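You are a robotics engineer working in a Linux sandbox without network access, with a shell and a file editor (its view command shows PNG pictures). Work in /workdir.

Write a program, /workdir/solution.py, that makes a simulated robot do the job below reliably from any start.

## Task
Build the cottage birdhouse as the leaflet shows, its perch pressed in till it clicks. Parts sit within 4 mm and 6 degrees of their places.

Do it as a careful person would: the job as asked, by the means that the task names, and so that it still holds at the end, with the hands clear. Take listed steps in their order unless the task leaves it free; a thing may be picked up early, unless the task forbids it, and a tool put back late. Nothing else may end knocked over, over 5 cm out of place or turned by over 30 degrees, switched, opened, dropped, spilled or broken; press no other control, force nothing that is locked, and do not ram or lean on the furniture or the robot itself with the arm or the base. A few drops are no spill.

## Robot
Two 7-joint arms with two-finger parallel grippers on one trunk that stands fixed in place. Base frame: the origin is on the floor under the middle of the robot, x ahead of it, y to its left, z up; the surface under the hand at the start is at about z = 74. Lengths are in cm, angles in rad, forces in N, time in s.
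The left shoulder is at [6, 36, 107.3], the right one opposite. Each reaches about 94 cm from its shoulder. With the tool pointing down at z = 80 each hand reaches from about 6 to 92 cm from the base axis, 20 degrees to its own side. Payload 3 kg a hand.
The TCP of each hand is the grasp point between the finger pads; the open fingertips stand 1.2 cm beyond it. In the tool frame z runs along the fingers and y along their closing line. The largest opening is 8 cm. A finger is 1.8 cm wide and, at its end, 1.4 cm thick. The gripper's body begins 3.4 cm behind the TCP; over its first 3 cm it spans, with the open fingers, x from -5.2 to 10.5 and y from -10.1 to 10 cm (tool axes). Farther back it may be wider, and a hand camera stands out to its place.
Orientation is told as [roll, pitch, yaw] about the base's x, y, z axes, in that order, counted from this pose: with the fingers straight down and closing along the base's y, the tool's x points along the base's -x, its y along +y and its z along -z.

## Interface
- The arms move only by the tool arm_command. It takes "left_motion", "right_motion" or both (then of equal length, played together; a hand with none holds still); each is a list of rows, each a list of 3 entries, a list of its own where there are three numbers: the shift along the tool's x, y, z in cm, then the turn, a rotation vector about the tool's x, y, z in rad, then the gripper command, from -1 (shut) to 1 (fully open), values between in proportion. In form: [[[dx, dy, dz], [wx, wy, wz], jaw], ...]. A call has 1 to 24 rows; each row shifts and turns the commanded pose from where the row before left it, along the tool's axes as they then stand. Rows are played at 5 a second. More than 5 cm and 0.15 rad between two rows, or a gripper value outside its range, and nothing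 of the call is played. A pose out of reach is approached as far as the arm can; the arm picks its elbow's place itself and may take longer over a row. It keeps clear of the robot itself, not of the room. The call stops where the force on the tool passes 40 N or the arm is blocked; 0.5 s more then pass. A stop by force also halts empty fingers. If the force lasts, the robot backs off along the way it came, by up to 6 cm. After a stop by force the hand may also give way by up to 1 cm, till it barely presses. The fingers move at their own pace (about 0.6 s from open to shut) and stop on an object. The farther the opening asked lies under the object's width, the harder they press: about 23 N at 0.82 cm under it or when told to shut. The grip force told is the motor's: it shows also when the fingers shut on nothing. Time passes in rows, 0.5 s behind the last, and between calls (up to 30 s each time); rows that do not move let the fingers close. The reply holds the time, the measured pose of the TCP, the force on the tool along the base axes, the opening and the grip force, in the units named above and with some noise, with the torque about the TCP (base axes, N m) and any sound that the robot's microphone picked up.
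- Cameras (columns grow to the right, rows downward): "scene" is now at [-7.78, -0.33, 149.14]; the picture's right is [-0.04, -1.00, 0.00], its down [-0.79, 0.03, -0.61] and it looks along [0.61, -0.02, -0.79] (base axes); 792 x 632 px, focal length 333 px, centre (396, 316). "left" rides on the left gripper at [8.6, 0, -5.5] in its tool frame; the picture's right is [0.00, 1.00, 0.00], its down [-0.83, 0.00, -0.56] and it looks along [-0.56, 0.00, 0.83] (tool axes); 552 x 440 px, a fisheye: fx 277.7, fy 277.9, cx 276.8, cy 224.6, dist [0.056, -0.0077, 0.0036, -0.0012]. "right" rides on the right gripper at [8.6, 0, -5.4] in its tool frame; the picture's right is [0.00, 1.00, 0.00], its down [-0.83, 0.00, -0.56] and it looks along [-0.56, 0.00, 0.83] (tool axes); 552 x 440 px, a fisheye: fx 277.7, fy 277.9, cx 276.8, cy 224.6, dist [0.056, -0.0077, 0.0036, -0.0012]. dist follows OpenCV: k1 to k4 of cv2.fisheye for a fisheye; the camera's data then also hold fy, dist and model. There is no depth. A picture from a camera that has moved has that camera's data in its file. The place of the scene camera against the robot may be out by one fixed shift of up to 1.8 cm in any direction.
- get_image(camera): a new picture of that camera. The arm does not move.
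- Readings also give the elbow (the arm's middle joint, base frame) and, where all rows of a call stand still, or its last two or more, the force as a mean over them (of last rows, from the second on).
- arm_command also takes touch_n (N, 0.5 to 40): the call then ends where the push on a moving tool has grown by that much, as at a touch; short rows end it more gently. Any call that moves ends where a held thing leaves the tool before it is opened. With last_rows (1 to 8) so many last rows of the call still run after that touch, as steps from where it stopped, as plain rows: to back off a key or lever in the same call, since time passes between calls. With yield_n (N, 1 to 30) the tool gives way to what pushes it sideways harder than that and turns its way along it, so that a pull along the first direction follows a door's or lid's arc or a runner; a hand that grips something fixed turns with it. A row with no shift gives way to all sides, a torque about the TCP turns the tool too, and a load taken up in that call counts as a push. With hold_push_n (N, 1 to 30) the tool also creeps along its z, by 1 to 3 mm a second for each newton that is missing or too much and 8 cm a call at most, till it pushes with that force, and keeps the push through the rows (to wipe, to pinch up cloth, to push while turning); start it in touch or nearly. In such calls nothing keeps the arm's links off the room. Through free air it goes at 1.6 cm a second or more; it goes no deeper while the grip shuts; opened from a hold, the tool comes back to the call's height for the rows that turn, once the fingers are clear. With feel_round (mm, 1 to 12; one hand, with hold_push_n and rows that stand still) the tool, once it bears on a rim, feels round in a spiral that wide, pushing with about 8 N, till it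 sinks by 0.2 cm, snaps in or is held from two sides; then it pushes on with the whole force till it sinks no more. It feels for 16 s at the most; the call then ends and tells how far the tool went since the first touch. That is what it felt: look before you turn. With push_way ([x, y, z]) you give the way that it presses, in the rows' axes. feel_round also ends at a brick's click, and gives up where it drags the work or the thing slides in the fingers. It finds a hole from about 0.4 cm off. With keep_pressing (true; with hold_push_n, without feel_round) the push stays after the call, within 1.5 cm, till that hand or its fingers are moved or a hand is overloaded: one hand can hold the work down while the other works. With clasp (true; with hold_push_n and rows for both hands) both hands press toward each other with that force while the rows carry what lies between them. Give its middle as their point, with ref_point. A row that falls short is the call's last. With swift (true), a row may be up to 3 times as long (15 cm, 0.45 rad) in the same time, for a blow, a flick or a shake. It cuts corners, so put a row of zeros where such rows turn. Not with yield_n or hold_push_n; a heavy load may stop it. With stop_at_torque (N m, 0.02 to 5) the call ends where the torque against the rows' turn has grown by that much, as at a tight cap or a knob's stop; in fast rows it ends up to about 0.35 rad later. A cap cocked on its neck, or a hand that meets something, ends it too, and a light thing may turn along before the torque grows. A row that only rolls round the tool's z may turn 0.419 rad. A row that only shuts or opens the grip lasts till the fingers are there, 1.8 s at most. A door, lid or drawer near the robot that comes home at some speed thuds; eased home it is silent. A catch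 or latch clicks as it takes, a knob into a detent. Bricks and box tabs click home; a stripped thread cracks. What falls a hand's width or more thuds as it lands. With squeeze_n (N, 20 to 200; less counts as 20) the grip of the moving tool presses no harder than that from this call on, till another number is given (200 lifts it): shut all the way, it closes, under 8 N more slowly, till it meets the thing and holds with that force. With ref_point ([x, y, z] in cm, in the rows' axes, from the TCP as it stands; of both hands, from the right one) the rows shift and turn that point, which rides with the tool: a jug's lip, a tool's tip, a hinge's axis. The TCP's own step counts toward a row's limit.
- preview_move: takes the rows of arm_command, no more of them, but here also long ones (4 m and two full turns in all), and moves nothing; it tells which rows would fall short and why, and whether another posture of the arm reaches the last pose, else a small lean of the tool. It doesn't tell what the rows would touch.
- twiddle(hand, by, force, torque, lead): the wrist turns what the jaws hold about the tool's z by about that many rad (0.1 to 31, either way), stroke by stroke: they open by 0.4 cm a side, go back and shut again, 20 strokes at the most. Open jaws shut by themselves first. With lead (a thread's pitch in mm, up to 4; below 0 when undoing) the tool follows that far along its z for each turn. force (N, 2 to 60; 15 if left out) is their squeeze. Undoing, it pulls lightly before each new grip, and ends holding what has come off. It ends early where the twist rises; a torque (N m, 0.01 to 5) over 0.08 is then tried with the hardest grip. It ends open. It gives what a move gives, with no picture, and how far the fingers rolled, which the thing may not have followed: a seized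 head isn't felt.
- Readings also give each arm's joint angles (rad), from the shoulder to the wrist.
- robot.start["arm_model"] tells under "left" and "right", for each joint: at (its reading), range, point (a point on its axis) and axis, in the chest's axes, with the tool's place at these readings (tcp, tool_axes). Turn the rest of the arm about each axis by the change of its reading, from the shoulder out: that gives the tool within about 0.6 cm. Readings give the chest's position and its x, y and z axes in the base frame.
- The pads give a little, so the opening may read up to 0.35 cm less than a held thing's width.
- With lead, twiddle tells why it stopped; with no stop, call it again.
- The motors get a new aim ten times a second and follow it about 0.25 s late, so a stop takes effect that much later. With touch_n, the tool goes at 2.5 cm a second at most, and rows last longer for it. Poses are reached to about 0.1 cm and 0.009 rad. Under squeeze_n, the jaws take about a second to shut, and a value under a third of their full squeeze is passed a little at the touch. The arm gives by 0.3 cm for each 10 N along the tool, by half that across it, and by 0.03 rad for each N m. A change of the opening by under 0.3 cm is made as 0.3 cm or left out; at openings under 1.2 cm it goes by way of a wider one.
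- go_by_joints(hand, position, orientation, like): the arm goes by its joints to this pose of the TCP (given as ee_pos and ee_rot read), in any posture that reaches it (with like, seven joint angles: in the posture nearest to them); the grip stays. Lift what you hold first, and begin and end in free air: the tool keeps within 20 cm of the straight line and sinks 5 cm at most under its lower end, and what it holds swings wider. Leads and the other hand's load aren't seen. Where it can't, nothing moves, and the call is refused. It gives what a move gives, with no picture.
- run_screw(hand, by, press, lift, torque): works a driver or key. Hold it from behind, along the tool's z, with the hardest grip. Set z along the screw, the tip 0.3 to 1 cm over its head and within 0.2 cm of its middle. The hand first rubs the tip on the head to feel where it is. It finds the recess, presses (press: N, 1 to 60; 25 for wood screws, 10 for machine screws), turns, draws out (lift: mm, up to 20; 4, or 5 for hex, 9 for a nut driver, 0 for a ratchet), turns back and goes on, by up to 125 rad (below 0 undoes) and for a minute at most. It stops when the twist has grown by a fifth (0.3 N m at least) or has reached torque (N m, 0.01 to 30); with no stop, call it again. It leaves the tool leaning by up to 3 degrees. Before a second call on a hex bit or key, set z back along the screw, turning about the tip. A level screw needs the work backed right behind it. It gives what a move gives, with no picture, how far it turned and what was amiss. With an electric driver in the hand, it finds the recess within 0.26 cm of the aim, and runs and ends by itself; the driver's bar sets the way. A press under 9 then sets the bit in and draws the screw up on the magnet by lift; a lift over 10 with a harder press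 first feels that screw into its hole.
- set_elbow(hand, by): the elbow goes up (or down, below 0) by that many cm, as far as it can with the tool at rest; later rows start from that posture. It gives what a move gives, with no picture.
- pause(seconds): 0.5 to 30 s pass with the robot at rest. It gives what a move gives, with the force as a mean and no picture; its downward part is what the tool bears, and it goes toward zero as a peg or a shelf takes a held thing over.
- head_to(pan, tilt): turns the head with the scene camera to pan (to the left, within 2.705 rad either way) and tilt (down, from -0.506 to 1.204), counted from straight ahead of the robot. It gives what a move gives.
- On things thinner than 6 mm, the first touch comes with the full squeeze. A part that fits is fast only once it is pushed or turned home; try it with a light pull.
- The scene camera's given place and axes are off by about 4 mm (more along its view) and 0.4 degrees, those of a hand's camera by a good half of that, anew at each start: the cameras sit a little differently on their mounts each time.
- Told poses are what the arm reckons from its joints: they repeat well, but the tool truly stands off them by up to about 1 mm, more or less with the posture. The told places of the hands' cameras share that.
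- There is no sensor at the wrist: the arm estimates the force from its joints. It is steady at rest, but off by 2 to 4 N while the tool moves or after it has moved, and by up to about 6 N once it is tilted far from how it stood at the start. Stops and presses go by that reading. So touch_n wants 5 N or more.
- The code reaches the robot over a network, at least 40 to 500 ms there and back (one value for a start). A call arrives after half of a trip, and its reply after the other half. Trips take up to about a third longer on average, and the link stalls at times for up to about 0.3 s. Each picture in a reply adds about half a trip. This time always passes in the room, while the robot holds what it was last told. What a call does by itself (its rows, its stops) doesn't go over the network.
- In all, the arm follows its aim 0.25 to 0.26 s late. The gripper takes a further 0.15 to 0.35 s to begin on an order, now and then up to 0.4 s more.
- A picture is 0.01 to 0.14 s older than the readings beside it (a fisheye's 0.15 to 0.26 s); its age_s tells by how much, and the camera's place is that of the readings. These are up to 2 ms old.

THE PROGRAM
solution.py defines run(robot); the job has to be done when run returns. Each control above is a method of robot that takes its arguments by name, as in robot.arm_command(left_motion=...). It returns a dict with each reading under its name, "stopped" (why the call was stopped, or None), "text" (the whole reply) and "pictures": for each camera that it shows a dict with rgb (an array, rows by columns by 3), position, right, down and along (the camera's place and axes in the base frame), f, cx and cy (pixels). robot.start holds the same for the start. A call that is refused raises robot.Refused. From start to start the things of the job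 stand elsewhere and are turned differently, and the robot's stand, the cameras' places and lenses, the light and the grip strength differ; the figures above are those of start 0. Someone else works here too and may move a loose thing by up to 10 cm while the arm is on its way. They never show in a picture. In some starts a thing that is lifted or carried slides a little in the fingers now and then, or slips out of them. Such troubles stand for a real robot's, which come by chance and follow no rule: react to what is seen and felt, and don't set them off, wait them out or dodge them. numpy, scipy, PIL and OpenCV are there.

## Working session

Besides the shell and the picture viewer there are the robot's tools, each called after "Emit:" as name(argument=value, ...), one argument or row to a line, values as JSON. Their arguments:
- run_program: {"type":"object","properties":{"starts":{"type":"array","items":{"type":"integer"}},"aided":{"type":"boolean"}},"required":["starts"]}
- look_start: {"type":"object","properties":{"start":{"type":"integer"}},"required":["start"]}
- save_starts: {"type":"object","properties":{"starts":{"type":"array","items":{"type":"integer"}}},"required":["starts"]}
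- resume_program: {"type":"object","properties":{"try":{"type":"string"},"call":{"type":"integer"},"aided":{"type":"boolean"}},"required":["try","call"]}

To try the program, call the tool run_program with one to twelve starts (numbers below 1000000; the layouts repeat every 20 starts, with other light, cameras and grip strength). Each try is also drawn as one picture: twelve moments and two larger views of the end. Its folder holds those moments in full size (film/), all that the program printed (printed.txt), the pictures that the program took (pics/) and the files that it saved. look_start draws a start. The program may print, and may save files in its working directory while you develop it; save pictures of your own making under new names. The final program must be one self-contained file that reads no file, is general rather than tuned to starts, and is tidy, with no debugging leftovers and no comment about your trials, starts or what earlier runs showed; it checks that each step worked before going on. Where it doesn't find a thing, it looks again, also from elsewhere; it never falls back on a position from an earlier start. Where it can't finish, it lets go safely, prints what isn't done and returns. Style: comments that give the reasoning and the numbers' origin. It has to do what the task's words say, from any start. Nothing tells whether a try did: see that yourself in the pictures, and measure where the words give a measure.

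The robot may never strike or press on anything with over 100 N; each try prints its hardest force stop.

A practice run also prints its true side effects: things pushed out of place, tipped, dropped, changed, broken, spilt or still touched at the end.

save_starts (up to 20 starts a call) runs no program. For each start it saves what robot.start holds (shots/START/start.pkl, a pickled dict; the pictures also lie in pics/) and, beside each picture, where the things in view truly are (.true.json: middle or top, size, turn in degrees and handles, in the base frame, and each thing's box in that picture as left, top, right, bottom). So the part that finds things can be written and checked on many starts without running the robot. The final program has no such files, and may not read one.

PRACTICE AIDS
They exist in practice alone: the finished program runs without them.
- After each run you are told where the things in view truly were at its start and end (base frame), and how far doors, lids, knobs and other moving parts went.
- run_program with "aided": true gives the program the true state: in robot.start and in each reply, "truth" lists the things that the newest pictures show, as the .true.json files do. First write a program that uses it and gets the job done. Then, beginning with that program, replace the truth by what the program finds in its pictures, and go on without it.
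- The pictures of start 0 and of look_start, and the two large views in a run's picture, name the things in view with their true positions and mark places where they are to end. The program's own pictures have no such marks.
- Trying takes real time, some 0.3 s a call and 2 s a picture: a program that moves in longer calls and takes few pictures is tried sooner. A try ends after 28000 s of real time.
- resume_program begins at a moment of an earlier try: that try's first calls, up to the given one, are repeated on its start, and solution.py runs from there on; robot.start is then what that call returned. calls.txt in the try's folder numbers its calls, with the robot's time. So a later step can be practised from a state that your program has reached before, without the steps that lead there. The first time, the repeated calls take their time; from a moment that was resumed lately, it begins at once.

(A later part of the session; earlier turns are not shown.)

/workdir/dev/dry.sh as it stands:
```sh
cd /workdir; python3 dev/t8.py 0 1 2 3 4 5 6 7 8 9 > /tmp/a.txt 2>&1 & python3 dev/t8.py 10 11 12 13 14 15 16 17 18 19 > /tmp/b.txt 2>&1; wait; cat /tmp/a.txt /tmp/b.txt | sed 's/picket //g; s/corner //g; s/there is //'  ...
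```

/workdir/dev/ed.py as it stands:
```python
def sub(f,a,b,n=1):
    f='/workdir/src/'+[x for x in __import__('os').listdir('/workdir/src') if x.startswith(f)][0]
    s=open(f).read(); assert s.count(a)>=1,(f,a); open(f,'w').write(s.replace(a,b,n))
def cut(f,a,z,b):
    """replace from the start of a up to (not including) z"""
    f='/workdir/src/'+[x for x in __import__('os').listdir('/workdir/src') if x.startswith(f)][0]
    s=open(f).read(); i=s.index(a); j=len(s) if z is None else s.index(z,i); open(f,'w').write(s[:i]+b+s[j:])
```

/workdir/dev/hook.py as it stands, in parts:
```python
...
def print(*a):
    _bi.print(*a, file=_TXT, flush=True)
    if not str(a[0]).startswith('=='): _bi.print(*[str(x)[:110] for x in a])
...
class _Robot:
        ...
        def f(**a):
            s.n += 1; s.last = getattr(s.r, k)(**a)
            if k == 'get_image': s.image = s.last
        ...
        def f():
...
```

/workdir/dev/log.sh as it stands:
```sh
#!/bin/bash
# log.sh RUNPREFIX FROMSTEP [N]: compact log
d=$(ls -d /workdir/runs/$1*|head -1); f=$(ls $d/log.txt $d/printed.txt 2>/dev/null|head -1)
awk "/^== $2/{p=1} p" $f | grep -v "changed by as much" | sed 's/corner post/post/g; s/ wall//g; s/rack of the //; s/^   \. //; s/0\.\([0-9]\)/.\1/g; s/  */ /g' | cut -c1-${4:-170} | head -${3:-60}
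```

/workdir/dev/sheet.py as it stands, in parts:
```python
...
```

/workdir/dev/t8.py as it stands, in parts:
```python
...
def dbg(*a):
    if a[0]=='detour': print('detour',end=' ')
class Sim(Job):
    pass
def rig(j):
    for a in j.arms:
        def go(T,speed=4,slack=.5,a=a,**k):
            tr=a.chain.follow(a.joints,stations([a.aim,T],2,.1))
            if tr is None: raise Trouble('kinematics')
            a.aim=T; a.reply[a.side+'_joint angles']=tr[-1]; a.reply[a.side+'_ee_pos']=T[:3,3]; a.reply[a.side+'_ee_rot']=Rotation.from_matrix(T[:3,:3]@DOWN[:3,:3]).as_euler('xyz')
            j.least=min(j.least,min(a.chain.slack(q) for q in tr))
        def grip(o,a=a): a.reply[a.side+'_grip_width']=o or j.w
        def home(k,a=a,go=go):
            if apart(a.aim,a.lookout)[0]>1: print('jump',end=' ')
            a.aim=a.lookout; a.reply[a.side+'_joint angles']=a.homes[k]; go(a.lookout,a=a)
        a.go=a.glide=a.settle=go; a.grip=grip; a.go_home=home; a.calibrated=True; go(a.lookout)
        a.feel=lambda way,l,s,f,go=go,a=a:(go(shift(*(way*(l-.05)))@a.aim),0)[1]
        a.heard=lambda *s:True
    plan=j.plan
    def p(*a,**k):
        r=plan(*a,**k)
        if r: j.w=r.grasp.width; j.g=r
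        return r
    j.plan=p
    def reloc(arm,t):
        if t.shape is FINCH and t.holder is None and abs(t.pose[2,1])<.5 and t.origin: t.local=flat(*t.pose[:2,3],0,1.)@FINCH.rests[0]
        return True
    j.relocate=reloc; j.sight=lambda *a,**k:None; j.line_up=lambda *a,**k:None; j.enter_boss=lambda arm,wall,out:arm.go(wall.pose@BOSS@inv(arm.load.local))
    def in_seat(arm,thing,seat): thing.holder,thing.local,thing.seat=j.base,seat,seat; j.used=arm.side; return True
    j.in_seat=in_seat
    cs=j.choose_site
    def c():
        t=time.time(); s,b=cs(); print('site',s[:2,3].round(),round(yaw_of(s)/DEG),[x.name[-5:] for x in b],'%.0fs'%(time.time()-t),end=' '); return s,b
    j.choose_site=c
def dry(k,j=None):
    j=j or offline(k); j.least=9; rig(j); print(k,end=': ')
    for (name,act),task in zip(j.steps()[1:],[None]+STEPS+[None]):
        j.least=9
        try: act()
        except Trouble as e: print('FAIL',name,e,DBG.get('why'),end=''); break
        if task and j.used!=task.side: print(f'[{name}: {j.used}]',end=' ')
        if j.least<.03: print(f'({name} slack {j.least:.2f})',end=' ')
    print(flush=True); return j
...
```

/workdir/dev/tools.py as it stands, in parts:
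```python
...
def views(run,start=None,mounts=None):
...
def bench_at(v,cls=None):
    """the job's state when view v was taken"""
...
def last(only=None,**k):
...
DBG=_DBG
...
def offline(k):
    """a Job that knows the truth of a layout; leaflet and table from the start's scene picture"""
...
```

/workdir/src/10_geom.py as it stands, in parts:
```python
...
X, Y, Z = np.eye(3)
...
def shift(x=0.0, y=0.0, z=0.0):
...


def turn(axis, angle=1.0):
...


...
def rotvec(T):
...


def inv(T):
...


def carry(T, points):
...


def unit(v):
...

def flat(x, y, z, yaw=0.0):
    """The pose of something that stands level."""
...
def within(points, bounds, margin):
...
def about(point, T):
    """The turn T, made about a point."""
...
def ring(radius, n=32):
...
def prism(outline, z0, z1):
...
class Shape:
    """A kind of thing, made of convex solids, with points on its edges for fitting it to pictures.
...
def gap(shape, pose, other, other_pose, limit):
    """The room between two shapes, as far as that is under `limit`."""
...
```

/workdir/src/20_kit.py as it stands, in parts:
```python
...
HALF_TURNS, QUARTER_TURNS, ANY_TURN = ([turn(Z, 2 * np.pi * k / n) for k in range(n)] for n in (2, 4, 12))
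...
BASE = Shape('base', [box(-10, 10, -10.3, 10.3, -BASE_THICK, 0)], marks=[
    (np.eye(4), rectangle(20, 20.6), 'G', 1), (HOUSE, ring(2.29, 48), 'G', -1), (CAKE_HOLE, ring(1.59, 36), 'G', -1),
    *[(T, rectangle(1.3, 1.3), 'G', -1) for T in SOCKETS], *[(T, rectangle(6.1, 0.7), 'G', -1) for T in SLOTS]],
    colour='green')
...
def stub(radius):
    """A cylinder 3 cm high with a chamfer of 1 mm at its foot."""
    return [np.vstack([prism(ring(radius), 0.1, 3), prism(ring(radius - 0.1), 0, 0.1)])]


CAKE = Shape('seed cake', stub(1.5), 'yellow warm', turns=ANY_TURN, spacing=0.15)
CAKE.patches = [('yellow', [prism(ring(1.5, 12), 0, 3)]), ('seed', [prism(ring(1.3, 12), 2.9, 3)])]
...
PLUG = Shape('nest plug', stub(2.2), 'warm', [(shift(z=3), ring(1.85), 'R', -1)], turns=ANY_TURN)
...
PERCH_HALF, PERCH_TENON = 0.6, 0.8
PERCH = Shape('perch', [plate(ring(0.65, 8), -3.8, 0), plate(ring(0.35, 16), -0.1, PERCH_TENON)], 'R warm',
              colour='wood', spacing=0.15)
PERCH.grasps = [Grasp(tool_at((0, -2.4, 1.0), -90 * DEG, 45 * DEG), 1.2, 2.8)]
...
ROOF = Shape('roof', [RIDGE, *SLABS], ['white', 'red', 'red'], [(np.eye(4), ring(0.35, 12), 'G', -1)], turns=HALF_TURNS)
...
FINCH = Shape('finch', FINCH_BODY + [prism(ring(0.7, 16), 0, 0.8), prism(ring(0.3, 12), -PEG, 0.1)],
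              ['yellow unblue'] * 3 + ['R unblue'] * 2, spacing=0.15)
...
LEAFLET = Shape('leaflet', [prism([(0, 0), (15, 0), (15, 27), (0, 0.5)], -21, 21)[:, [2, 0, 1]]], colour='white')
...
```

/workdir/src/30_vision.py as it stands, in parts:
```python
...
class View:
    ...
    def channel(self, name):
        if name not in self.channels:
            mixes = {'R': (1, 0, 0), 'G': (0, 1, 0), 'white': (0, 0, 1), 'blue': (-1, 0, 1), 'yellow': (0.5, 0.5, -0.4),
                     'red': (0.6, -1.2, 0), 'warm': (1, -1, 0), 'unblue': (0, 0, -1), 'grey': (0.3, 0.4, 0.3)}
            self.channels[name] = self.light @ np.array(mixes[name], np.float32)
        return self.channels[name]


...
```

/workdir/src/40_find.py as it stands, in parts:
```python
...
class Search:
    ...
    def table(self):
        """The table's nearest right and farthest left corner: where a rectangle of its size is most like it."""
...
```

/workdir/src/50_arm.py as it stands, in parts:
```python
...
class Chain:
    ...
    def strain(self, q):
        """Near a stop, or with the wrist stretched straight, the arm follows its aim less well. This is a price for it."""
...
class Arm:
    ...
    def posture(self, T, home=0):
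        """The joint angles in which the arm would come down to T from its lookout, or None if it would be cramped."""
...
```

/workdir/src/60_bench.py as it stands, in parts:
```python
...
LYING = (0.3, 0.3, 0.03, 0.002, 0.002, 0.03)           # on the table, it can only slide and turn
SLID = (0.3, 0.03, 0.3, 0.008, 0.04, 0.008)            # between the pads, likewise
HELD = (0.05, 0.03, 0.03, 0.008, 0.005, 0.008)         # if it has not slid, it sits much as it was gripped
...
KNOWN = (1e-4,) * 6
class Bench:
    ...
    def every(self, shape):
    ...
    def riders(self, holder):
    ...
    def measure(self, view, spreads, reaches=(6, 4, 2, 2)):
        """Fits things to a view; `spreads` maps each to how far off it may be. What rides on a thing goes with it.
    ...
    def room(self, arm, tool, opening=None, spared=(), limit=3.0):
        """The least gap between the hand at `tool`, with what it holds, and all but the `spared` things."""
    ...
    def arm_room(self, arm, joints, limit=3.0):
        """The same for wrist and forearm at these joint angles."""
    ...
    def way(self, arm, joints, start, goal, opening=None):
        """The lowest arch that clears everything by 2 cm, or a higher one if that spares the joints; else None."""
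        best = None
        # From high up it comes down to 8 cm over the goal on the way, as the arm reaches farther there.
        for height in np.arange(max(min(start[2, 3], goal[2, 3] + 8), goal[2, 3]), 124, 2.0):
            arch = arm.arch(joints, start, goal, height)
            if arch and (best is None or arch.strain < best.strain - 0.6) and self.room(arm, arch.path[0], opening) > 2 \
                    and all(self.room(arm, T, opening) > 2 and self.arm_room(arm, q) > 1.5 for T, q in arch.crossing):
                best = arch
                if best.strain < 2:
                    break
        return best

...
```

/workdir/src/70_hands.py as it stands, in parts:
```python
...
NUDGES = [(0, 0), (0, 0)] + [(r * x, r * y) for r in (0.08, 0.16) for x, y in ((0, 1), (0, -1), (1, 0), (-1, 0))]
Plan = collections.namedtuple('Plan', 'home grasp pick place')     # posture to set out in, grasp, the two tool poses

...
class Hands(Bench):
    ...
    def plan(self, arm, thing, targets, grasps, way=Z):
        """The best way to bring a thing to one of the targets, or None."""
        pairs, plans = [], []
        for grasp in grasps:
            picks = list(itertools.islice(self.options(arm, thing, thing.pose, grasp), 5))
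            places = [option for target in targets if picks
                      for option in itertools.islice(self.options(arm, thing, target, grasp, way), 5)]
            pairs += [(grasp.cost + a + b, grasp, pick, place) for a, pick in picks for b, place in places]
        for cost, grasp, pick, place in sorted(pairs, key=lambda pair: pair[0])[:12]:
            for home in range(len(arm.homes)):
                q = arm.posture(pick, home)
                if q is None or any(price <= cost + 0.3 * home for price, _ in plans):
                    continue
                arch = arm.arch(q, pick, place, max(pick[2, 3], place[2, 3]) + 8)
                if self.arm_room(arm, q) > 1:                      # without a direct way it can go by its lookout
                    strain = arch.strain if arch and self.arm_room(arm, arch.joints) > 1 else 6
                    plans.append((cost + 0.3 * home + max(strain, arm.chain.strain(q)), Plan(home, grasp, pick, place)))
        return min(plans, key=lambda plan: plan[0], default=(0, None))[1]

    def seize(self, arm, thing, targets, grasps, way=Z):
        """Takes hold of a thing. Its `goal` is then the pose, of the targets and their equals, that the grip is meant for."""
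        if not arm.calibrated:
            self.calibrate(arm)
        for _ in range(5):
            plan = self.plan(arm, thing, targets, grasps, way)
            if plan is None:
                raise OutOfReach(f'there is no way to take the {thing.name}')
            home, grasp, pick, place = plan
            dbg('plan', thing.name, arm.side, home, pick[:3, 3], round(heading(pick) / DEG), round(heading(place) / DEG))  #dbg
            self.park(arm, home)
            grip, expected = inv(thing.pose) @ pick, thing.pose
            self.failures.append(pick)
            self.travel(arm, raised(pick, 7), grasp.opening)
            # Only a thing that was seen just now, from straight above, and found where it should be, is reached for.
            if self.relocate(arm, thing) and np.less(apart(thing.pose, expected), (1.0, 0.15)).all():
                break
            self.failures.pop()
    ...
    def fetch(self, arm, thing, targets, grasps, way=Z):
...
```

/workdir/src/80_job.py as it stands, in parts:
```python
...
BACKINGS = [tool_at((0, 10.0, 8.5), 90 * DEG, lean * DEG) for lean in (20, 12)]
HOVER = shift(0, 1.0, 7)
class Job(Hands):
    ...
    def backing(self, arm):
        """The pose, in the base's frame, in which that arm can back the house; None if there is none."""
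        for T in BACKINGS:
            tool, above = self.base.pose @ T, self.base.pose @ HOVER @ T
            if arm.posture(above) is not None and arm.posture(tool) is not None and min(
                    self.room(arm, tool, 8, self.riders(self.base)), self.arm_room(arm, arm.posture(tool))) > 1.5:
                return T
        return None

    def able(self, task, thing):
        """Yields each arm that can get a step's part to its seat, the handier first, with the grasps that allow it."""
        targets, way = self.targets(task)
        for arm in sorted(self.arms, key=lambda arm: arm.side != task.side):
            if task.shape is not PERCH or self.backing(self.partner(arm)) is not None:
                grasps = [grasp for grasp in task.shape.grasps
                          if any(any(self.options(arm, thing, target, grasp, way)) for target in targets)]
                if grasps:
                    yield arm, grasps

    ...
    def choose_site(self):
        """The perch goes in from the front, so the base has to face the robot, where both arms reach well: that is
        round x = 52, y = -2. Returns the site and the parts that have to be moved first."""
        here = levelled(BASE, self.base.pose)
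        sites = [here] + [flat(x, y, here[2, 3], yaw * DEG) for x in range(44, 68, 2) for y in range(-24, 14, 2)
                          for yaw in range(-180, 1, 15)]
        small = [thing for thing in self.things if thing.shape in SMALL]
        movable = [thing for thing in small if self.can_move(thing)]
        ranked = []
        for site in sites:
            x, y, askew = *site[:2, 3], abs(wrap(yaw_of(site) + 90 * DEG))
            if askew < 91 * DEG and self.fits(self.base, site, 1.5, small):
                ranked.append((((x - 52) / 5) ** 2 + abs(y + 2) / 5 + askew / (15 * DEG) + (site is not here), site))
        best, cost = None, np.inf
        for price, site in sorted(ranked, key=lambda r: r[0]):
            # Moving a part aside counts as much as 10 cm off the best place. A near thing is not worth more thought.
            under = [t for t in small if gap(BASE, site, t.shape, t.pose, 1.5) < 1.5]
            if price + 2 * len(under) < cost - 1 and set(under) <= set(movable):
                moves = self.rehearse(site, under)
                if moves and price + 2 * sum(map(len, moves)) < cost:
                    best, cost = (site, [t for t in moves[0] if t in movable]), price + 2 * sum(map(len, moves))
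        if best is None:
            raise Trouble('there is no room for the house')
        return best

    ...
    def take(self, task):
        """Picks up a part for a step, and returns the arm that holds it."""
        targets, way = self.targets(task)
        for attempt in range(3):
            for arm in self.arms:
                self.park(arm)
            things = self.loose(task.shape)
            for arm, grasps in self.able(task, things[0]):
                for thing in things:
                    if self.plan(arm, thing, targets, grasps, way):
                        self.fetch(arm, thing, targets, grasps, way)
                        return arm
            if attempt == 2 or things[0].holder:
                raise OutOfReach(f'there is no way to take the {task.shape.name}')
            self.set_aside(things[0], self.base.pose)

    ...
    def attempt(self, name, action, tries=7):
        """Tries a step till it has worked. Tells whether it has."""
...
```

```bash
cd /workdir && python3 - <<'E'
exec(open('dev/ed.py').read())
sub('60_',"""        # From high up it comes down to 8 cm over the goal on the way, as the arm reaches farther there.
        for height in np.arange(max(min(start[2, 3], goal[2, 3] + 8), goal[2, 3]), 124, 2.0):""","""        # Between a high and a low pose the way slopes, down to 8 cm over the low one. The arm reaches farther there.
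        low, high = sorted([start[2, 3], goal[2, 3]])
        for height in np.arange(min(high, low + 8), 124, 2.0):""")
sub('70_',"""Plan = collections.namedtuple('Plan', 'home grasp pick place')     # posture to set out in, grasp, the two tool poses""",
"""# A way to bring a thing somewhere: its cost, the posture to set out in, the grasp, and the tool's two poses.
Plan = collections.namedtuple('Plan', 'cost home grasp pick place')""")
sub('70_',"any(price <= cost + 0.3 * home for price, _ in plans)","any(plan.cost <= cost + 0.3 * home for plan in plans)")
sub('70_',"plans.append((cost + 0.3 * home + max(strain, arm.chain.strain(q)), Plan(home, grasp, pick, place)))","plans.append(Plan(cost + 0.3 * home + max(strain, arm.chain.strain(q)), home, grasp, pick, place))")
sub('70_',"return min(plans, key=lambda plan: plan[0], default=(0, None))[1]","return min(plans, key=lambda plan: plan.cost, default=None)")
sub('70_',"home, grasp, pick, place = plan","_, home, grasp, pick, place = plan")
sub('70_',"dbg('plan', thing.name, arm.side, home,","dbg('plan', thing.name, arm.side, round(plan.cost, 1), home,")
cut('80_',"""            for arm, grasps in self.able(task, things[0]):
                for thing in things:
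                    if self.plan""","            if attempt == 2","""            choices = []
            for arm, grasps in self.able(task, things[0]):
                for thing in things:
                    plan = self.plan(arm, thing, targets, grasps, way)
                    if plan:
                        choices.append((plan.cost + 3 * (arm.side != task.side), arm, thing, grasps))
                        break
            if choices:
                _, arm, thing, grasps = min(choices, key=lambda choice: choice[0])
                self.fetch(arm, thing, targets, grasps, way)
                return arm
""")
sub('80_',"round x = 52, y = -2","round x = 53, y = -1")
sub('80_',"((x - 52) / 5) ** 2 + abs(y + 2) / 5","((x - 53) / 5) ** 2 + abs(y + 1) / 5")
sub('80_',"for x in range(44, 68, 2) for y in range(-24, 14, 2)","for x in range(45, 68, 2) for y in range(-25, 14, 2)")
s=open('dev/t8.py').read()
s=s.replace("""    plan=j.plan
    def p(*a,**k):
        r=plan(*a,**k)
        if r: j.w=r.grasp.width; j.g=r
""","""    plan=j.plan
    def p(*a,**k):
        r=plan(*a,**k)
        if r: j.w=r.grasp.width; j.g=r
""")
open('dev/t8.py','w').write(s)
E
time bash dev/dry.sh
```

```text
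0: site [53. -1.] -90 ['finch'] 2s [window wall 1: right] [fence 1: left] 
1: site [51. -3.] -90 [] 6s detour [post 1: right] [perch: left] 
2: site [53. -3.] -90 [] 2s [window wall 1: right] [perch: left] [fence 1: left] 
3: site [55. -7.] -90 ['finch'] 2s [finch: left] 
4: site [53. -1.] -90 ['perch'] 2s detour 
5: site [53. -1.] -90 [] 4s 
6: site [53. -1.] -90 ['perch'] 2s [perch: left] 
7: site [55. -1.] -90 ['finch', 'perch'] 2s [finch: left] 
8: site [53. -1.] -90 ['finch'] 3s [perch: left] 
9: site [57. -3.] -90 [] 2s FAIL perch no clear way for the left hand ('window wall', True)
10: site [53. -1.] -90 [] 6s 
11: site [53. -5.] -90 [] 2s 
12: site [53.  1.] -90 ['finch'] 5s [fence 1: left] 
13: site [53. -3.] -90 ['finch', 'perch'] 2s 
14: site [53. -5.] -90 ['perch'] 6s (roof slack 0.01) 
15: site [53. -1.] -90 ['finch', 'perch'] 2s detour [finch: left] 
16: site [53. -1.] -90 [] 8s detour 
17: site [ 53. -13.] -90 ['perch'] 6s 
18: site [53. -1.] -90 ['perch'] 2s detour [finch: left] 
19: site [53. -1.] -90 [] 2s [perch: left] 
real	2m13.139s
user	3m59.251s
sys	0m0.174s
```

```bash
cd /workdir && python3 - <<'E'
exec(open('dev/ed.py').read())
sub('80_',"plan.cost + 3 * (arm.side","plan.cost + 4 * (arm.side")
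cut('80_',"        for T in BACKINGS:","    def able(","""        for T, limit in zip(BACKINGS, (1.2, 2.4)):
            tool, way = self.base.pose @ T, self.way(arm, arm.homes[0], arm.lookout, self.base.pose @ HOVER @ T, 8)
            if way and way.strain < limit and arm.posture(tool) is not None and min(
                    self.room(arm, tool, 8, self.riders(self.base)), self.arm_room(arm, arm.posture(tool))) > 1.5:
                return T
        return None

""")
s=open('dev/t8.py').read()
s=s.replace("""        try: act()
        except Trouble as e: print('FAIL',name,e,DBG.get('why'),end=''); break""","""        with contextlib.redirect_stdout(io.StringIO()) as out: ok=j.attempt(name,act,4)
        print(out.getvalue().replace('\\n',';')[:130],end='')
        if not ok: print('FAIL',name,DBG.get('why'),end=''); break""")
s=s.replace("def dry(k,j=None):\n    j=j or offline(k);","def dry(k,j=None):\n    j=j or (offline(k) if k<20 else invented(k));")
s=s.replace("class Sim(Job):\n    pass\n",'''OffRobot.Refused=KeyError
def invented(k):
    """a layout made of the table-relative places of the real ones, each thing from another"""
    rng=np.random.default_rng(k); js=invented.js=getattr(invented,'js',None) or [offline(i) for i in range(20)]
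    j=offline(int(rng.integers(20))); tops=[t for t in j.things if t.holder is None]
    while True:
        done=[]
        for t in sorted(tops,key=lambda t:(t.shape is not LEAFLET,-t.shape.radius)):
            for _ in range(200 if t.shape is not LEAFLET else 0):
                o=js[rng.integers(20)]; T=shift(*(j.table[0]-o.table[0]))@o.every(t.shape)[0].pose
                free=t.shape in (BASE,ROOF,FINCH)
                t.local=about(carry(T,t.shape.middle),flat(*rng.normal(0,2,2),0,rng.uniform(-3.2,3.2) if free else rng.normal(0,.1)))@T
                if within(carry(t.pose,t.shape.corners)[:,:2],j.table,1.5) and all(gap(t.shape,t.pose,u.shape,u.pose,3)>=2.5 for u in done): break
            else:
                if t.shape is not LEAFLET: break
            done.append(t)
        else: return j
''')
open('dev/t8.py','w').write(s)
open('dev/dry.sh','w').write('''cd /workdir; A=${1:-0}; python3 dev/t8.py $(seq $A $((A+9))) > /tmp/a.txt 2>&1 & python3 dev/t8.py $(seq $((A+10)) $((A+19))) > /tmp/b.txt 2>&1; wait; cat /tmp/a.txt /tmp/b.txt | sed 's/picket //g; s/corner //g; s/there is //g; s/ wall//g; s/site //' | cut -c1-220\n''')
E
time bash dev/dry.sh;  time bash dev/dry.sh 20
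```

```text
0: [53. -1.] -90 ['finch'] 2s [window 1: right] detour 
1: [51. -3.] -90 [] 7s [perch: left] 
2: [53. -3.] -90 [] 2s [window 1: right] [perch: left] [fence 1: left] 
3: [55. -7.] -90 ['finch'] 2s [finch: left] 
4: [53. -1.] -90 ['perch'] 2s detour 
5: [53. -1.] -90 [] 4s 
6: [53. -1.] -90 ['perch'] 2s [perch: left] 
7: [55. -1.] -90 ['finch', 'perch'] 2s [finch: left] 
8: [53. -1.] -90 ['finch'] 3s [perch: left] 
9: [57. -3.] -90 [] 3s 
10: [53. -1.] -90 [] 6s 
11: [53. -5.] -90 [] 2s 
12: [53.  1.] -90 ['finch'] 5s detour 
13: [53. -3.] -90 ['finch', 'perch'] 2s 
14: [53. -5.] -90 ['perch'] 6s (roof slack 0.01) 
15: [53. -1.] -90 ['finch', 'perch'] 2s detour [finch: left] 
16: [53. -1.] -90 [] 8s detour 
17: [ 53. -13.] -90 ['perch'] 7s 
18: [53. -1.] -90 ['perch'] 2s detour [finch: left] 
19: [53. -1.] -90 [] 2s [perch: left] 
20: [53. -3.] -90 ['finch'] 2s [perch: left] detour fence 2: kinematics;detour fence 2: kinematics;detour fence 2: kinematics;detour fence 2: kinemFAIL fence 2 None
21: [53. -1.] -90 ['finch', 'perch'] 2s [finch: left] 
22: [55. -1.] -90 [] 2s 
23: [53. -1.] -90 [] 2s detour 
24: [55. -1.] -90 [] 2s 
25: [53. -1.] -90 [] 5s [post 1: right] 
26: [53. -5.] -90 [] 2s 
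27: [55. -1.] -90 [] 6s nest plug: kinematics;detour (nest plug slack -0.14) [finch: left] 
28: [57. -3.] -90 ['finch'] 3s 
29: [53. -1.] -90 [] 2s detour 
30: [53. -1.] -90 [] 24s seed cake: no way to move the seed cake;seed cake: no way to move the seed cake;seed cake: no way to moFAIL seed cake ('window', True)
31: [53. -1.] -90 ['finch'] 4s 
32: [53. -5.] -90 [] 7s 
33: [53. -3.] -90 [] 2s [perch: left] 
34: [53. -7.] -90 [] 2s [perch: left] detour [finch: left] 
35: [53. -1.] -90 [] 6s [post 1: right] [perch: left] [fence 1: left] 
36: [55. -1.] -90 ['perch'] 2s [perch: left] 
37: [53. -1.] -90 [] 7s [perch: left] detour fence 2: kinematics;fence 2: kinematics;detour (fence 2 slack 0.02) 
38: [61.  1.] -90 [] 3s 
39: [53. -1.] -90 ['finch', 'perch'] 6s [finch: left] 
real	2m16.730s
user	4m8.646s
sys	0m0.192s

real	2m20.464s
user	4m10.198s
sys	0m0.192s
```

```bash
cd /workdir && for s in 101 102 104 105 107 108; do echo "# $s"; bash dev/log.sh 023_start$s "nest plug" 14 110 | grep -v "^==" | head -12; done 2>&1 | cut -c1-120 | head -70
```

```text
# 101
fit 15 | nest plug .83 -.05 -.31 .03 r 0 0 0
width nest plug 4.28 [-.5 -.1 .3] 42.0
fit 16 | nest plug .72 .11 .00 -.10 r -1 -7 0 | base 1.00 .00 .01 -.00 r 0 0 0
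fit 16 | nest plug .69 .02 .01 -.03 r -2 -2 0 | base 1.00 -.00 .00 -.00 r 0 0 0
fit 17 | nest plug .85 .05 -.00 -.06 r 0 -21 0 | base 1.00 -.01 -.01 .01 r 0 1 0
fit 17 | nest plug .68 .01 .01 -.02 r 0 -2 0 | base 1.00 -.00 .00 .01 r 0 1 0
line_up [ .049 -.075 -.053] [-.004 .005 -.001]
left .11 [ 1.7 -.4 2.7]
rel [-.027 -.049 -.057]
fit 18 | base 1.00 .01 -.00 -.01 r 0 0 0
fit 18 | base 1.00 -.00 -.00 .00 r 0 0 0 | seed cake .96 .07 -.06 .00 r 0 0 0 | nest plug .99 .02 .02 .03 r 0 
fit 19 | base .96 .01 -.05 -.03 r 0 1 0
# 102
fit 17 | nest plug .87 -.07 .13 .02 r 0 0 0
width nest plug 4.25 [-.8 -.5 .7] 25.3
fit 18 | nest plug .64 .17 .01 .35 r 0 -58 0 | base 1.00 -.03 -.08 -.03 r 0 0 0
fit 18 | nest plug .62 -.00 .00 .00 r 0 0 0 | base 1.00 -.00 -.00 -.03 r 0 0 0
fit 19 | nest plug .68 .15 -.02 .02 r 0 74 0 | base 1.00 -.01 .01 -.02 r 0 0 0
fit 19 | nest plug .68 -.00 -.00 .00 r 0 0 0 | base 1.00 -.00 .00 -.02 r 0 0 0
line_up [.025 .448 .006] [ .079 0. -.001]
fit 20 | nest plug .41 .48 -.02 -.33 r 1 38 0 | base 1.00 .02 -.01 -.02 r 0 0 0
fit 20 | nest plug .43 .00 -.01 -.00 r 0 0 0 | base 1.00 -.00 .00 -.02 r 0 0 0
line_up [-.025 .643 -.311] [ .04 .006 -.001]
fit 21 | nest plug .50 -.19 -.04 .12 r -1 -13 -2 | base 1.00 -.00 -.01 -.02 r 0 0 0
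fit 21 | nest plug .56 -.01 -.00 .01 r -2 0 0 | base 1.00 .00 -.00 -.02 r 0 0 0
# 104
fit 18 | nest plug .86 -.14 -.39 .03 r 0 0 -1
width nest plug .0 [-1.1 -3.1 -.6] 26.9
nest plug: the jaws missed the nest plug
fit 19 | nest plug .22 -.21 .17 -.00 r 0 0 0
fit 20 | nest plug .88 -.03 -.00 .04 r 0 0 0
width nest plug 4.27 [-.1 -1.7 .4] 33.8
fit 21 | nest plug .66 .22 .01 -.10 r 1 -44 0 | base 1.00 -.02 .06 .02 r 2 1 0
fit 21 | nest plug .65 .00 .00 .00 r 1 0 0 | base 1.00 -.00 .00 .02 r 2 1 0
fit 22 | nest plug .87 -.15 .01 .19 r -2 30 0 | base 1.00 .01 -.03 .01 r 2 0 0
fit 22 | nest plug .87 -.00 -.00 .00 r -1 0 0 | base 1.00 -.00 .00 .01 r 2 0 0
line_up [ .034 -.116 .122] [.029 .001 .001]
fit 23 | nest plug .85 -.02 .00 .01 r -1 -1 0 | base 1.00 .03 .02 .01 r 2 0 0
# 105
# 107
fit 19 | nest plug .84 .15 -.13 .02 r 0 0 0
width nest plug 4.29 [ 1.1 -1.4 .9] 38.3
fit 20 | nest plug .73 -.05 .00 -.00 r 0 -5 0 | base 1.00 -.02 -.07 -.01 r 0 0 0
fit 20 | nest plug .69 -.02 .00 -.02 r 0 0 0 | base 1.00 -.00 .00 -.01 r 0 0 0
fit 21 | nest plug .88 -.08 -.01 .01 r 0 -19 0 | base 1.00 .01 -.01 -.00 r 1 0 0
fit 21 | nest plug .76 .01 -.00 -.04 r 0 -5 0 | base 1.00 -.00 .00 -.00 r 1 0 0
line_up [-.011 -.004 -.006] [-.005 -.002 .003]
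left .15 [-.5 .6 .5]
rel [.013 .016 .056]
fit 22 | base 1.00 -.01 .00 -.02 r 0 0 0
fit 22 | base 1.00 -.00 -.00 -.00 r 0 0 0 | seed cake .99 -.02 -.01 .01 r 0 0 0 | nest plug .98 -.04 .00 .05 r
fit 23 | base .97 -.11 .29 -.03 r 0 1 -4
# 108
fit 17 | nest plug .71 -.20 -.27 .02 r 0 0 -1
width nest plug 4.29 [ 1.6 .8 -.7] 28.7
fit 18 | nest plug .65 .03 .03 -.07 r 0 -13 0 | base 1.00 .01 -.04 .04 r 0 -1 0
fit 18 | nest plug .67 -.03 .03 -.03 r 1 -3 0 | base 1.00 .00 -.00 .04 r 0 -1 0
fit 19 | nest plug .79 .02 .03 -.09 r 1 -19 0 | base 1.00 -.00 .00 .04 r 0 -1 0
fit 19 | nest plug .74 -.03 .01 -.04 r -4 -6 0 | base 1.00 .00 -.00 .04 r 0 -1 0
line_up [ .018 .01 -.095] [-.003 -.002 -0. ]
left .0 [.3 1.2 .1]
rel [ .053 -.009 -.005]
fit 20 | base 1.00 .02 -.02 .04 r 0 -2 0
fit 20 | base 1.00 -.00 -.00 .00 r 0 0 0 | seed cake .95 .06 -.01 -.01 r 0 0 0 | nest plug .96 .02 .01 .03 r 0
fit 21 | base .99 -.00 -.18 -.05 r 0 1 5
```

```bash
cd /workdir && cat > /tmp/q.py <<'E'
exec(open('/workdir/dev/tools.py').read())
def dbg(*a): pass
ims=[]
for st,ns in ((102,(18,19,20)),(104,(21,)),(101,(17,)),(108,(19,))):
    V=views(23,st)
    for n in ns:
        v=V[n]; b=bench_at(v); t=v.arm.load; t.local=inv(PLUG.grasps[0].tool)
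        b.measure(v,{t:KNOWN,b.base:LYING},(5,3,2)); ims.append(cv2.resize(last([0],k=330,pad=12),(330,330)))
cv2.imwrite('view/a.png',np.vstack([np.hstack(ims[:3]),np.hstack(ims[3:])]))
E
python3 /tmp/q.py
```

```text
(no output)
```

View /workdir/view/a.png

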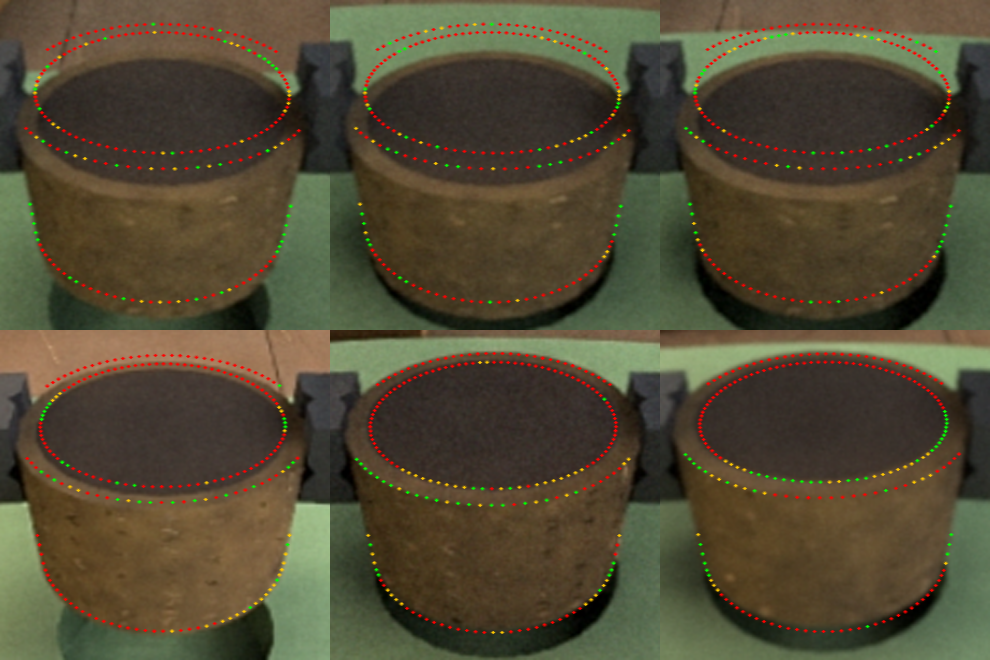

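```bash
cd /workdir && cat > /tmp/q.py <<'E'
exec(open('/workdir/dev/tools.py').read())
def dbg(*a): pass
def starts(v):
    down=unit((-Z@v.tool[:3,:3])*[1,0,1])
    return [shift(*(d*down)) for d in (0,.25,.5,.9,1.4)]+[shift(*(d*down))@turn(Y,a) for a in (-.3,-.12,.12,.3) for d in (0,.4)]
for st in (101,102,104,107,108):
    V=views(23,st); first=None; lastt=None
    for v in V:
        if not v.log['state']: continue
        b=bench_at(v); t=v.arm.load
        if t is None or t.shape is BASE: lastt=None; continue
        i=b.things.index(t)
        if i!=lastt: seat=t.seat; n=0
        lastt=i; n+=1
        if n>2: continue
        t0=time.time(); R=[]
        for S in starts(v):
            t.local=S@seat; s,L=b.measure(v,{t:SLID},(6,4,2,2))[t]; R.append((s,L))
        t.local=seat; h=b.measure(v,{t:HELD},(4,3,2,2))[t][0]
        s,L=max(R,key=lambda r:r[0]); D=L@inv(seat); tip=np.array([0,0,t.shape.corners[:,2].min()]) if t.shape is not PERCH else np.array([0,.8,0])
        d=carry(L,tip)-carry(seat,tip)
        o='%.2f/%.2f/%.2f(%+.2f %+.2f %+d)'%(h,R[0][0],s,d[0],d[2],rotvec(D)[1]*100)
        print(('\n%d %-8s'%(st,t.name.replace('corner ','')[:8]) if n==1 else ''),o,end='')
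print(time.time()-t0)
E
python3 /tmp/q.py | sed 's/0\./\./g'
```

```text
101 seed cak .96/.80/.89(+.07 -.07 +7) .85/.76/.95(-.08 -.01 +0)
101 nest plu .69/.72/.77(+.06 -.09 +0) .68/.85/.86(+.01 -.07 -1)
101 post     .76/.84/.84(-.05 -.05 +0) .87/.94/.94(-.03 -.05 +0)
101 post     .84/.88/.88(-.11 +.03 +0) .87/.90/.90(-.15 +.05 +0)
101 post     .90/.89/.90(-.06 +.01 +0) .92/.91/.91(-.08 -.03 +0)
101 post     .84/.86/.86(-.06 -.02 +0) .89/.90/.90(-.06 +.00 +0)
101 gable wa .94/.98/.99(+.03 +.23 +0) .95/.99/1.00(-.11 +.76 +0)
101 window w .96/.98/.98(+.14 -.00 +0) .96/1.00/1.00(+.10 -.03 +0)
101 window w .86/.94/.94(+.08 +.04 +0) .91/.94/.95(+.07 +.03 +0)
101 entrance .94/.94/.94(+.00 +.04 +0) .92/.92/.92(-.00 +.04 +0)
102 seed cak .63/.83/.94(+.03 +.20 +7) .60/.82/.90(+.05 +.20 +8)
102 nest plu .32/.36/.73(-.11 +.63 -1) .28/.38/.90(-.09 +.60 -1)
102 post     .80/.85/.85(-.21 +.00 +0) .82/.93/.93(-.23 +.02 +0)
102 post     .83/.88/.88(-.28 +.03 +0) .82/.87/.89(-.27 +.01 +0)
102 post     .93/.94/.94(-.15 +.02 +0) .91/.90/.92(-.16 +.06 +0)
102 post     .81/.80/.82(-.11 +.10 +0) .85/.86/.89(-.10 +.10 +0)
102 gable wa .97/.99/.99(+.01 +.15 +2) .98/.97/.98(-.05 +.38 +1)
102 window w .94/1.00/1.00(+.17 +.04 +0) .95/.98/1.00(-.48 +.09 -4)
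102 window w .83/.94/.94(+.14 -.02 +0) .86/.97/.97(+.13 -.03 +0)
102 entrance .85/.96/.96(+.15 +.19 +2) .81/.91/.92(+.17 +.17 +2)
102 perch    .53/.53/.74(-.09 +.08 -10) .70/.73/.78(-.09 +.05 -10)
104 seed cak .78/.79/.81(+.14 -.08 +8) .84/.82/.95(+.11 -.05 +8)
104 nest plu .71/.67/.76(+.04 +.10 +0) .80/.85/.85(+.02 +.09 -1)
104 post     .93/.91/.92(+.04 +.07 +1) .93/.93/.93(+.06 +.03 +0)
104 post     .88/.87/.87(-.03 +.05 +0) .85/.90/.90(-.03 +.04 +0)
104 post     .83/.88/.90(+.02 -.05 +0) .83/.91/.91(+.01 -.04 +0)
104 post     .83/.81/.85(+.02 +.02 +1) .88/.86/.88(+.04 +.00 +1)
104 gable wa .87/.91/.94(-.01 +.41 +0) .89/.92/.97(+.03 +.38 +0)
104 window w .96/.93/.97(-.47 -.03 -2) .96/.92/1.00(-.50 -.02 -3)
104 window w .85/.91/.91(-.03 -.06 +0) .85/.92/.92(-.03 -.07 +0)
104 entrance .84/.89/.90(+.04 +.40 +0) .75/.84/.89(+.04 +.34 +0)
104 perch    .38/.63/.66(+.42 -.15 +12) .56/.80/.85(+.07 +.25 +0)
104 picket f .72/.78/.78(-.10 +.07 -1) .73/.80/.80(-.09 +.08 -1)
104 picket f .71/.71/.71(-.05 +.08 +0) .71/.74/.74(-.04 +.07 +0)
104 roof     .89/.88/.88(+.01 +.01 +0) .87/.74/.74(-.03 +.21 +0)
107 seed cak .81/.76/.78(+.13 -.07 +9) .84/.87/.87(-.06 +.04 +2)
107 nest plu .69/.73/.74(-.08 +.00 +0) .76/.86/.87(-.13 +.01 -1)
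108 seed cak .88/.83/.87(-.06 -.04 +0) .84/.76/.78(+.14 -.15 +8)
108 nest plu .67/.63/.65(-.03 -.06 -1) .74/.78/.81(-.08 -.05 -2)
108 post     .84/.85/.87(-.13 +.07 +0) .89/.87/.87(-.18 +.04 +0)
108 post     .90/.88/.89(-.07 +.09 +0) .86/.89/.89(-.06 +.06 +0)
108 post     .85/.86/.86(-.11 +.01 +0) .83/.82/.85(-.11 +.07 +0)
108 post     .83/.86/.86(-.07 +.09 +1) .86/.90/.90(-.07 +.07 +0)
108 gable wa .95/.97/.98(+.46 -.08 +1) .96/.97/.99(+.37 +.27 +0)
108 window w .96/.99/.99(+.12 +.04 +0) .96/.98/.99(-.54 +.04 -4)
108 window w .84/.88/.92(-.13 -.02 -5) .80/.86/.88(-.22 +.48 -8)
108 entrance .94/.96/.97(-.10 +.03 +0) .93/.94/.94(-.10 +.01 +0)
108 perch    .18/.44/.46(-.24 +.10 +0).13449740409851074
```

```bash
cd /workdir && cat > /tmp/q.py <<'E'
exec(open('/workdir/dev/tools.py').read())
def dbg(*a): pass
ims=[]
for st,sh,k in ((104,CAKE,0),(108,CAKE,1),(108,PLUG,1),(102,PERCH,0),(104,PERCH,0),(108,PERCH,0)):
    vs=[]
    for v in views(23,st):
        if not v.log['state']: continue
        b=bench_at(v); t=v.arm.load
        if t is not None and t.shape is sh: vs.append((v,b,t))
    v,b,t=vs[k]; t.local=vs[0][2].seat
    b.measure(v,{t:HELD},(4,3,2,2)); im=last([0],k=330,pad=20); o=np.zeros((330,330,3),'uint8'); o[:im.shape[0],:im.shape[1]]=im[:330,:330]; ims.append(o)
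cv2.imwrite('view/a.png',np.vstack([np.hstack(ims[:3]),np.hstack(ims[3:])]))
E
python3 /tmp/q.py
```

```text
(no output)
```

View /workdir/view/a.png

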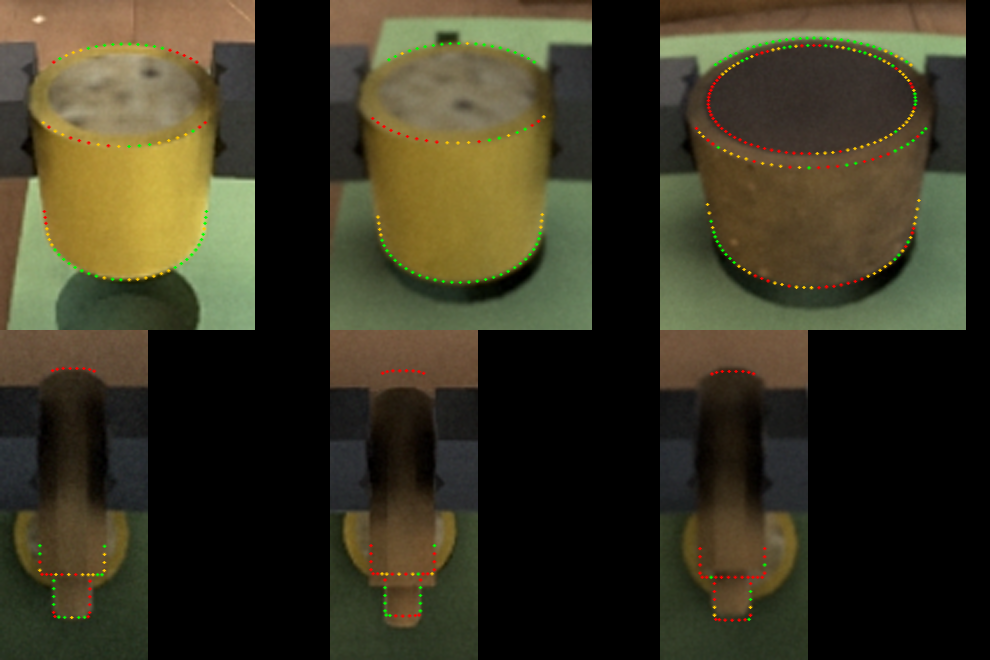

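```bash
cd /workdir && python3 - <<'E'
exec(open('dev/ed.py').read())
sub('20_','''    """A cylinder 3 cm high with a chamfer of 1 mm at its foot."""
    return [np.vstack([prism(ring(radius), 0.1, 3), prism(ring(radius - 0.1), 0, 0.1)])]''','''    """A cylinder 3 cm high with chamfers of 1 mm."""
    return [np.vstack([prism(ring(radius), 0.1, 2.9), prism(ring(radius - 0.1), 0, 3)])]''')
sub('20_',"""'yellow warm', turns=ANY_TURN""","""'yellow warm', [(shift(z=3), ring(1.2), 'white', 1)], turns=ANY_TURN""")
sub('20_',"""'R warm',
              colour='wood'""","""'R warm dark',
              colour='wood'""")
sub('30_',"'unblue': (0, 0, -1), 'grey': (0.3, 0.4, 0.3)}","'unblue': (0, 0, -1), 'grey': (0.3, 0.4, 0.3),\n                     'dark': (-0.15, -0.2, -0.15)}")
E
cat > /tmp/q.py <<'E'
exec(open('/workdir/dev/tools.py').read())
def dbg(*a): pass
def starts(v):
    down=unit((-Z@v.tool[:3,:3])*[1,0,1])
    return [shift(*(d*down)) for d in (0,.25,.5,.9,1.4)]+[shift(*(d*down))@turn(Y,a) for a in (-.3,-.12,.12,.3) for d in (0,.4)]+[shift(d) for d in (-.3,.3)]
VS={st:views(23,st) for st in (101,102,104,107,108)}
def test(sh,new=None,show=False):
  S_=[]
  for st,V in VS.items():
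    seat=None; n=0
    for v in V:
        if not v.log['state']: continue
        b=bench_at(v); t=v.arm.load
        if t is None or t.shape is not sh: continue
        if seat is None: seat=t.seat
        n+=1
        if n>(4 if sh is PERCH else 2): continue
        R=[]; t.shape=new or sh
        for S in starts(v):
            t.local=S@seat; s,L=b.measure(v,{t:SLID},(6,4,2,2))[t]; R.append((s,L))
        t.local=seat; h=b.measure(v,{t:HELD},(4,3,2,2))[t][0]
        s,L=max(R,key=lambda r:r[0]); D=L@inv(seat); tip=np.array([0,0,t.shape.corners[:,2].min()]) if sh is not PERCH else np.array([0,.8,0])
        d=carry(L,tip)-carry(seat,tip); S_.append(s)
        if show: print(('\n%d %-8s'%(st,t.name[:8]) if n==1 else ''),'%.2f/%.2f/%.2f(%+.2f %+.2f %+d)'%(h,R[0][0],s,d[0],d[2],rotvec(D)[1]*100),end='')
  return np.mean(S_).round(2)
for c in (.1,.15):
  st=lambda r:[np.vstack([prism(ring(r),.1,3-c),prism(ring(r-.1),0,.1),prism(ring(r-c),2.9,3)])]
  print(c,'cake',[test(CAKE,Shape('seed cake',st(1.5),'yellow warm',[(shift(z=3),ring(r),'white',1)],spacing=.15)) for r in (1.15,1.2,1.25,1.3)],'plug',[test(PLUG,Shape('nest plug',st(2.2),'warm',[(shift(z=3),ring(r),'R',-1)])) for r in (1.8,1.85,1.9,1.95)])
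for sh in (CAKE,PLUG,PERCH): test(sh,None,True)
E
python3 /tmp/q.py | sed 's/0\./\./g; s/np.float64//g'
```

```text
.1 cake [(.84), (.72), (.67), (.66)] plug [(.68), (.75), (.81), (.82)]
.15 cake [(.78), (.69), (.66), (.7)] plug [(.67), (.75), (.76), (.78)]

101 seed cak .72/.77/.79(-.00 -.12 -2) .70/.78/.78(-.03 -.09 -2)
102 seed cak .52/.60/.73(-.15 +.27 -2) .37/.65/.66(-.05 +.18 -1)
104 seed cak .70/.68/.68(-.09 +.06 +0) .63/.73/.75(-.02 -.06 -3)
107 seed cak .56/.63/.64(-.06 -.04 -3) .72/.78/.78(-.06 -.03 -1)
108 seed cak .68/.72/.73(-.05 -.10 -1) .70/.69/.72(-.04 -.10 -1)
101 nest plu .66/.65/.69(-.01 -.09 -3) .72/.80/.80(-.04 -.09 -3)
102 nest plu .30/.34/.66(+.04 +.54 +0) .30/.37/.82(-.11 +.57 -3)
104 nest plu .67/.65/.72(+.04 +.10 +0) .70/.82/.82(+.09 -.06 -3)
107 nest plu .65/.72/.73(-.08 +.00 +0) .61/.78/.81(-.05 -.13 -3)
108 nest plu .68/.65/.66(-.07 -.04 -1) .69/.74/.78(-.10 -.06 -2)
102 perch    .70/.74/.74(-.01 +.06 +0) .79/.74/.92(+.15 -.18 +12) .30/.40/.76(+.70 -.83 +29)
104 perch    .42/.73/.84(-.07 +.41 +0) .58/.80/1.00(+.23 +.07 +12) .53/.76/1.00(+.14 +.15 +12) .44/.94/1.00(+.05 +.17 -10)
108 perch    .38/.71/.76(-.18 +.00 +0)
```

```bash
cd /workdir && for s in 101 102 104 108; do echo "# $s"; grep "^== \|\. left \|\. rel " runs/023_start$s/log.txt | sed 's/ call.*//; s/corner //; s/^   \. //; s/\(left [-0-9.]*\) \[.*/\1/; s/0\.\([0-9][0-9]\)[0-9]/.\1/g; s/  */ /g; s/left/l/' | tr '\n' ' ' | sed 's/==/\n/g' | grep "post\|wall\|fence" | tr '\n' ';'; echo; done; sed -i 's/^for c in (.1,.15):/for c in (.1,):/; s/(1.15,1.2,1.25,1.3)/(1.0,1.05,1.1,1.15)/; s/(1.8,1.85,1.9,1.95)/(1.92,2.0)/; /^for sh in (CAKE/d' /tmp/q.py; python3 /tmp/q.py | sed 's/np.float64//g'
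```

```text
# 101

# 102

# 104

# 108

0.1 cake [(0.78), (0.82), (0.83), (0.84)] plug [(0.82), (0.77)]grep: runs/023_start101/log.txt: No such file or directory
grep: runs/023_start102/log.txt: No such file or directory
grep: runs/023_start104/log.txt: No such file or directory
grep: runs/023_start108/log.txt: No such file or directory
```

```bash
cd /workdir && for s in 102 108; do echo "# $s"; grep "^== \|\. left \|\. rel " runs/023_start$s/printed.txt | sed 's/ call.*//; s/corner //; s/^   \. //; s/\(left [-0-9.]*\) \[.*/\1/; s/0\.\([0-9][0-9]\)[0-9]/.\1/g; s/  */ /g; s/left/l/' | tr '\n' ' ' | sed 's/==/\n/g' | grep "post\|wall\|fence" | tr '\n' ';'; echo; done;  bash dev/log.sh 023_start102 "corner post 2" 14 130
```

```text
# 102
 post 1 l 0.01 rel [-.03 .05 -.05] ; post 2 l -0.01 rel [-.00 -.05 -0.08 ] ; post 3 l 0.04 rel [-.01 -.02 -.05] ; post 4 l 0.02 rel [-.05 .03 -.06] ; gable wall l 0.04 l 0.06 rel [-.07 .01 -.03] ; window wall 1 l 0.02 l 0.12 rel [0.09 0.03 .01] ; window wall 2 l 0.06 l 0.23 rel [-.13 .07 .07] ; entrance wall l -0.01 l 0.13 rel [-.00 .07 .03] ; picket fence 1 ; picket fence 1 ; picket fence 1 ; picket fence 1 ; picket fence 1 ;
# 108
 post 1 l -0.04 rel [-.03 -.05 -.10] ; post 2 l -0.07 rel [-.00 -.04 -.11] ; post 3 l 0.05 rel [ .01 -0.07 -.08] ; post 4 l 0.01 rel [ .00 -.08 -.04] ; gable wall l 0.01 l -0.02 rel [-.07 -.01 -.11] ; window wall 1 l -0.02 l 0.05 rel [.11 .06 .00] ; window wall 2 l -0.0 l 0.15 rel [ .03 -.01 .04] ; entrance wall l -0.06 l 0.1 rel [ .03 -.02 .01] ;
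== post 2 call 235 clock 371.4 275.4 cpu 15
fit 39 | posts 1.00 .02 .04 -.02 r -1 0 0
fit 39 | posts 1.00 -.09 -.04 -.01 r 0 0 0 | post .94 -.00 .00 -.00 r 9 0 1 | post .90 .01 -.00 -.00 r 10 0 0 | post .00 .00 .00 .
width post 2.18 [-.3 -.6 1.6] 25.2
fit 40 | post .87 -.23 .01 .03 r 0 -4 0 | base 1.00 .05 -.04 -.06 r -1 -1 0
fit 40 | post .87 -.00 .00 .00 r 0 0 0 | base 1.00 .00 -.00 -.06 r -1 -1 0
fit 41 | post .87 -.03 .00 .01 r 0 1 0 | base 1.00 .00 .01 -.04 r -1 0 0
fit 41 | post .87 -.00 .00 .00 r 0 0 0 | base 1.00 .00 -.00 -.04 r -1 0 0
line_up [-.05 .013 .05 ] [ .002 -.002 .002]
left -.01 [ .9 -.7 .4]
rel [-.002 -.055 -.08 ]
fit 42 | base 1.00 .00 -.01 -.10 r -3 1 1
fit 42 | base 1.00 .00 -.02 -.01 r 0 0 0 | post 1.00 -.02 -.00 -.02 r 0 0 0
== post 3 call 264 clock 417.5 375.4 cpu 16
```

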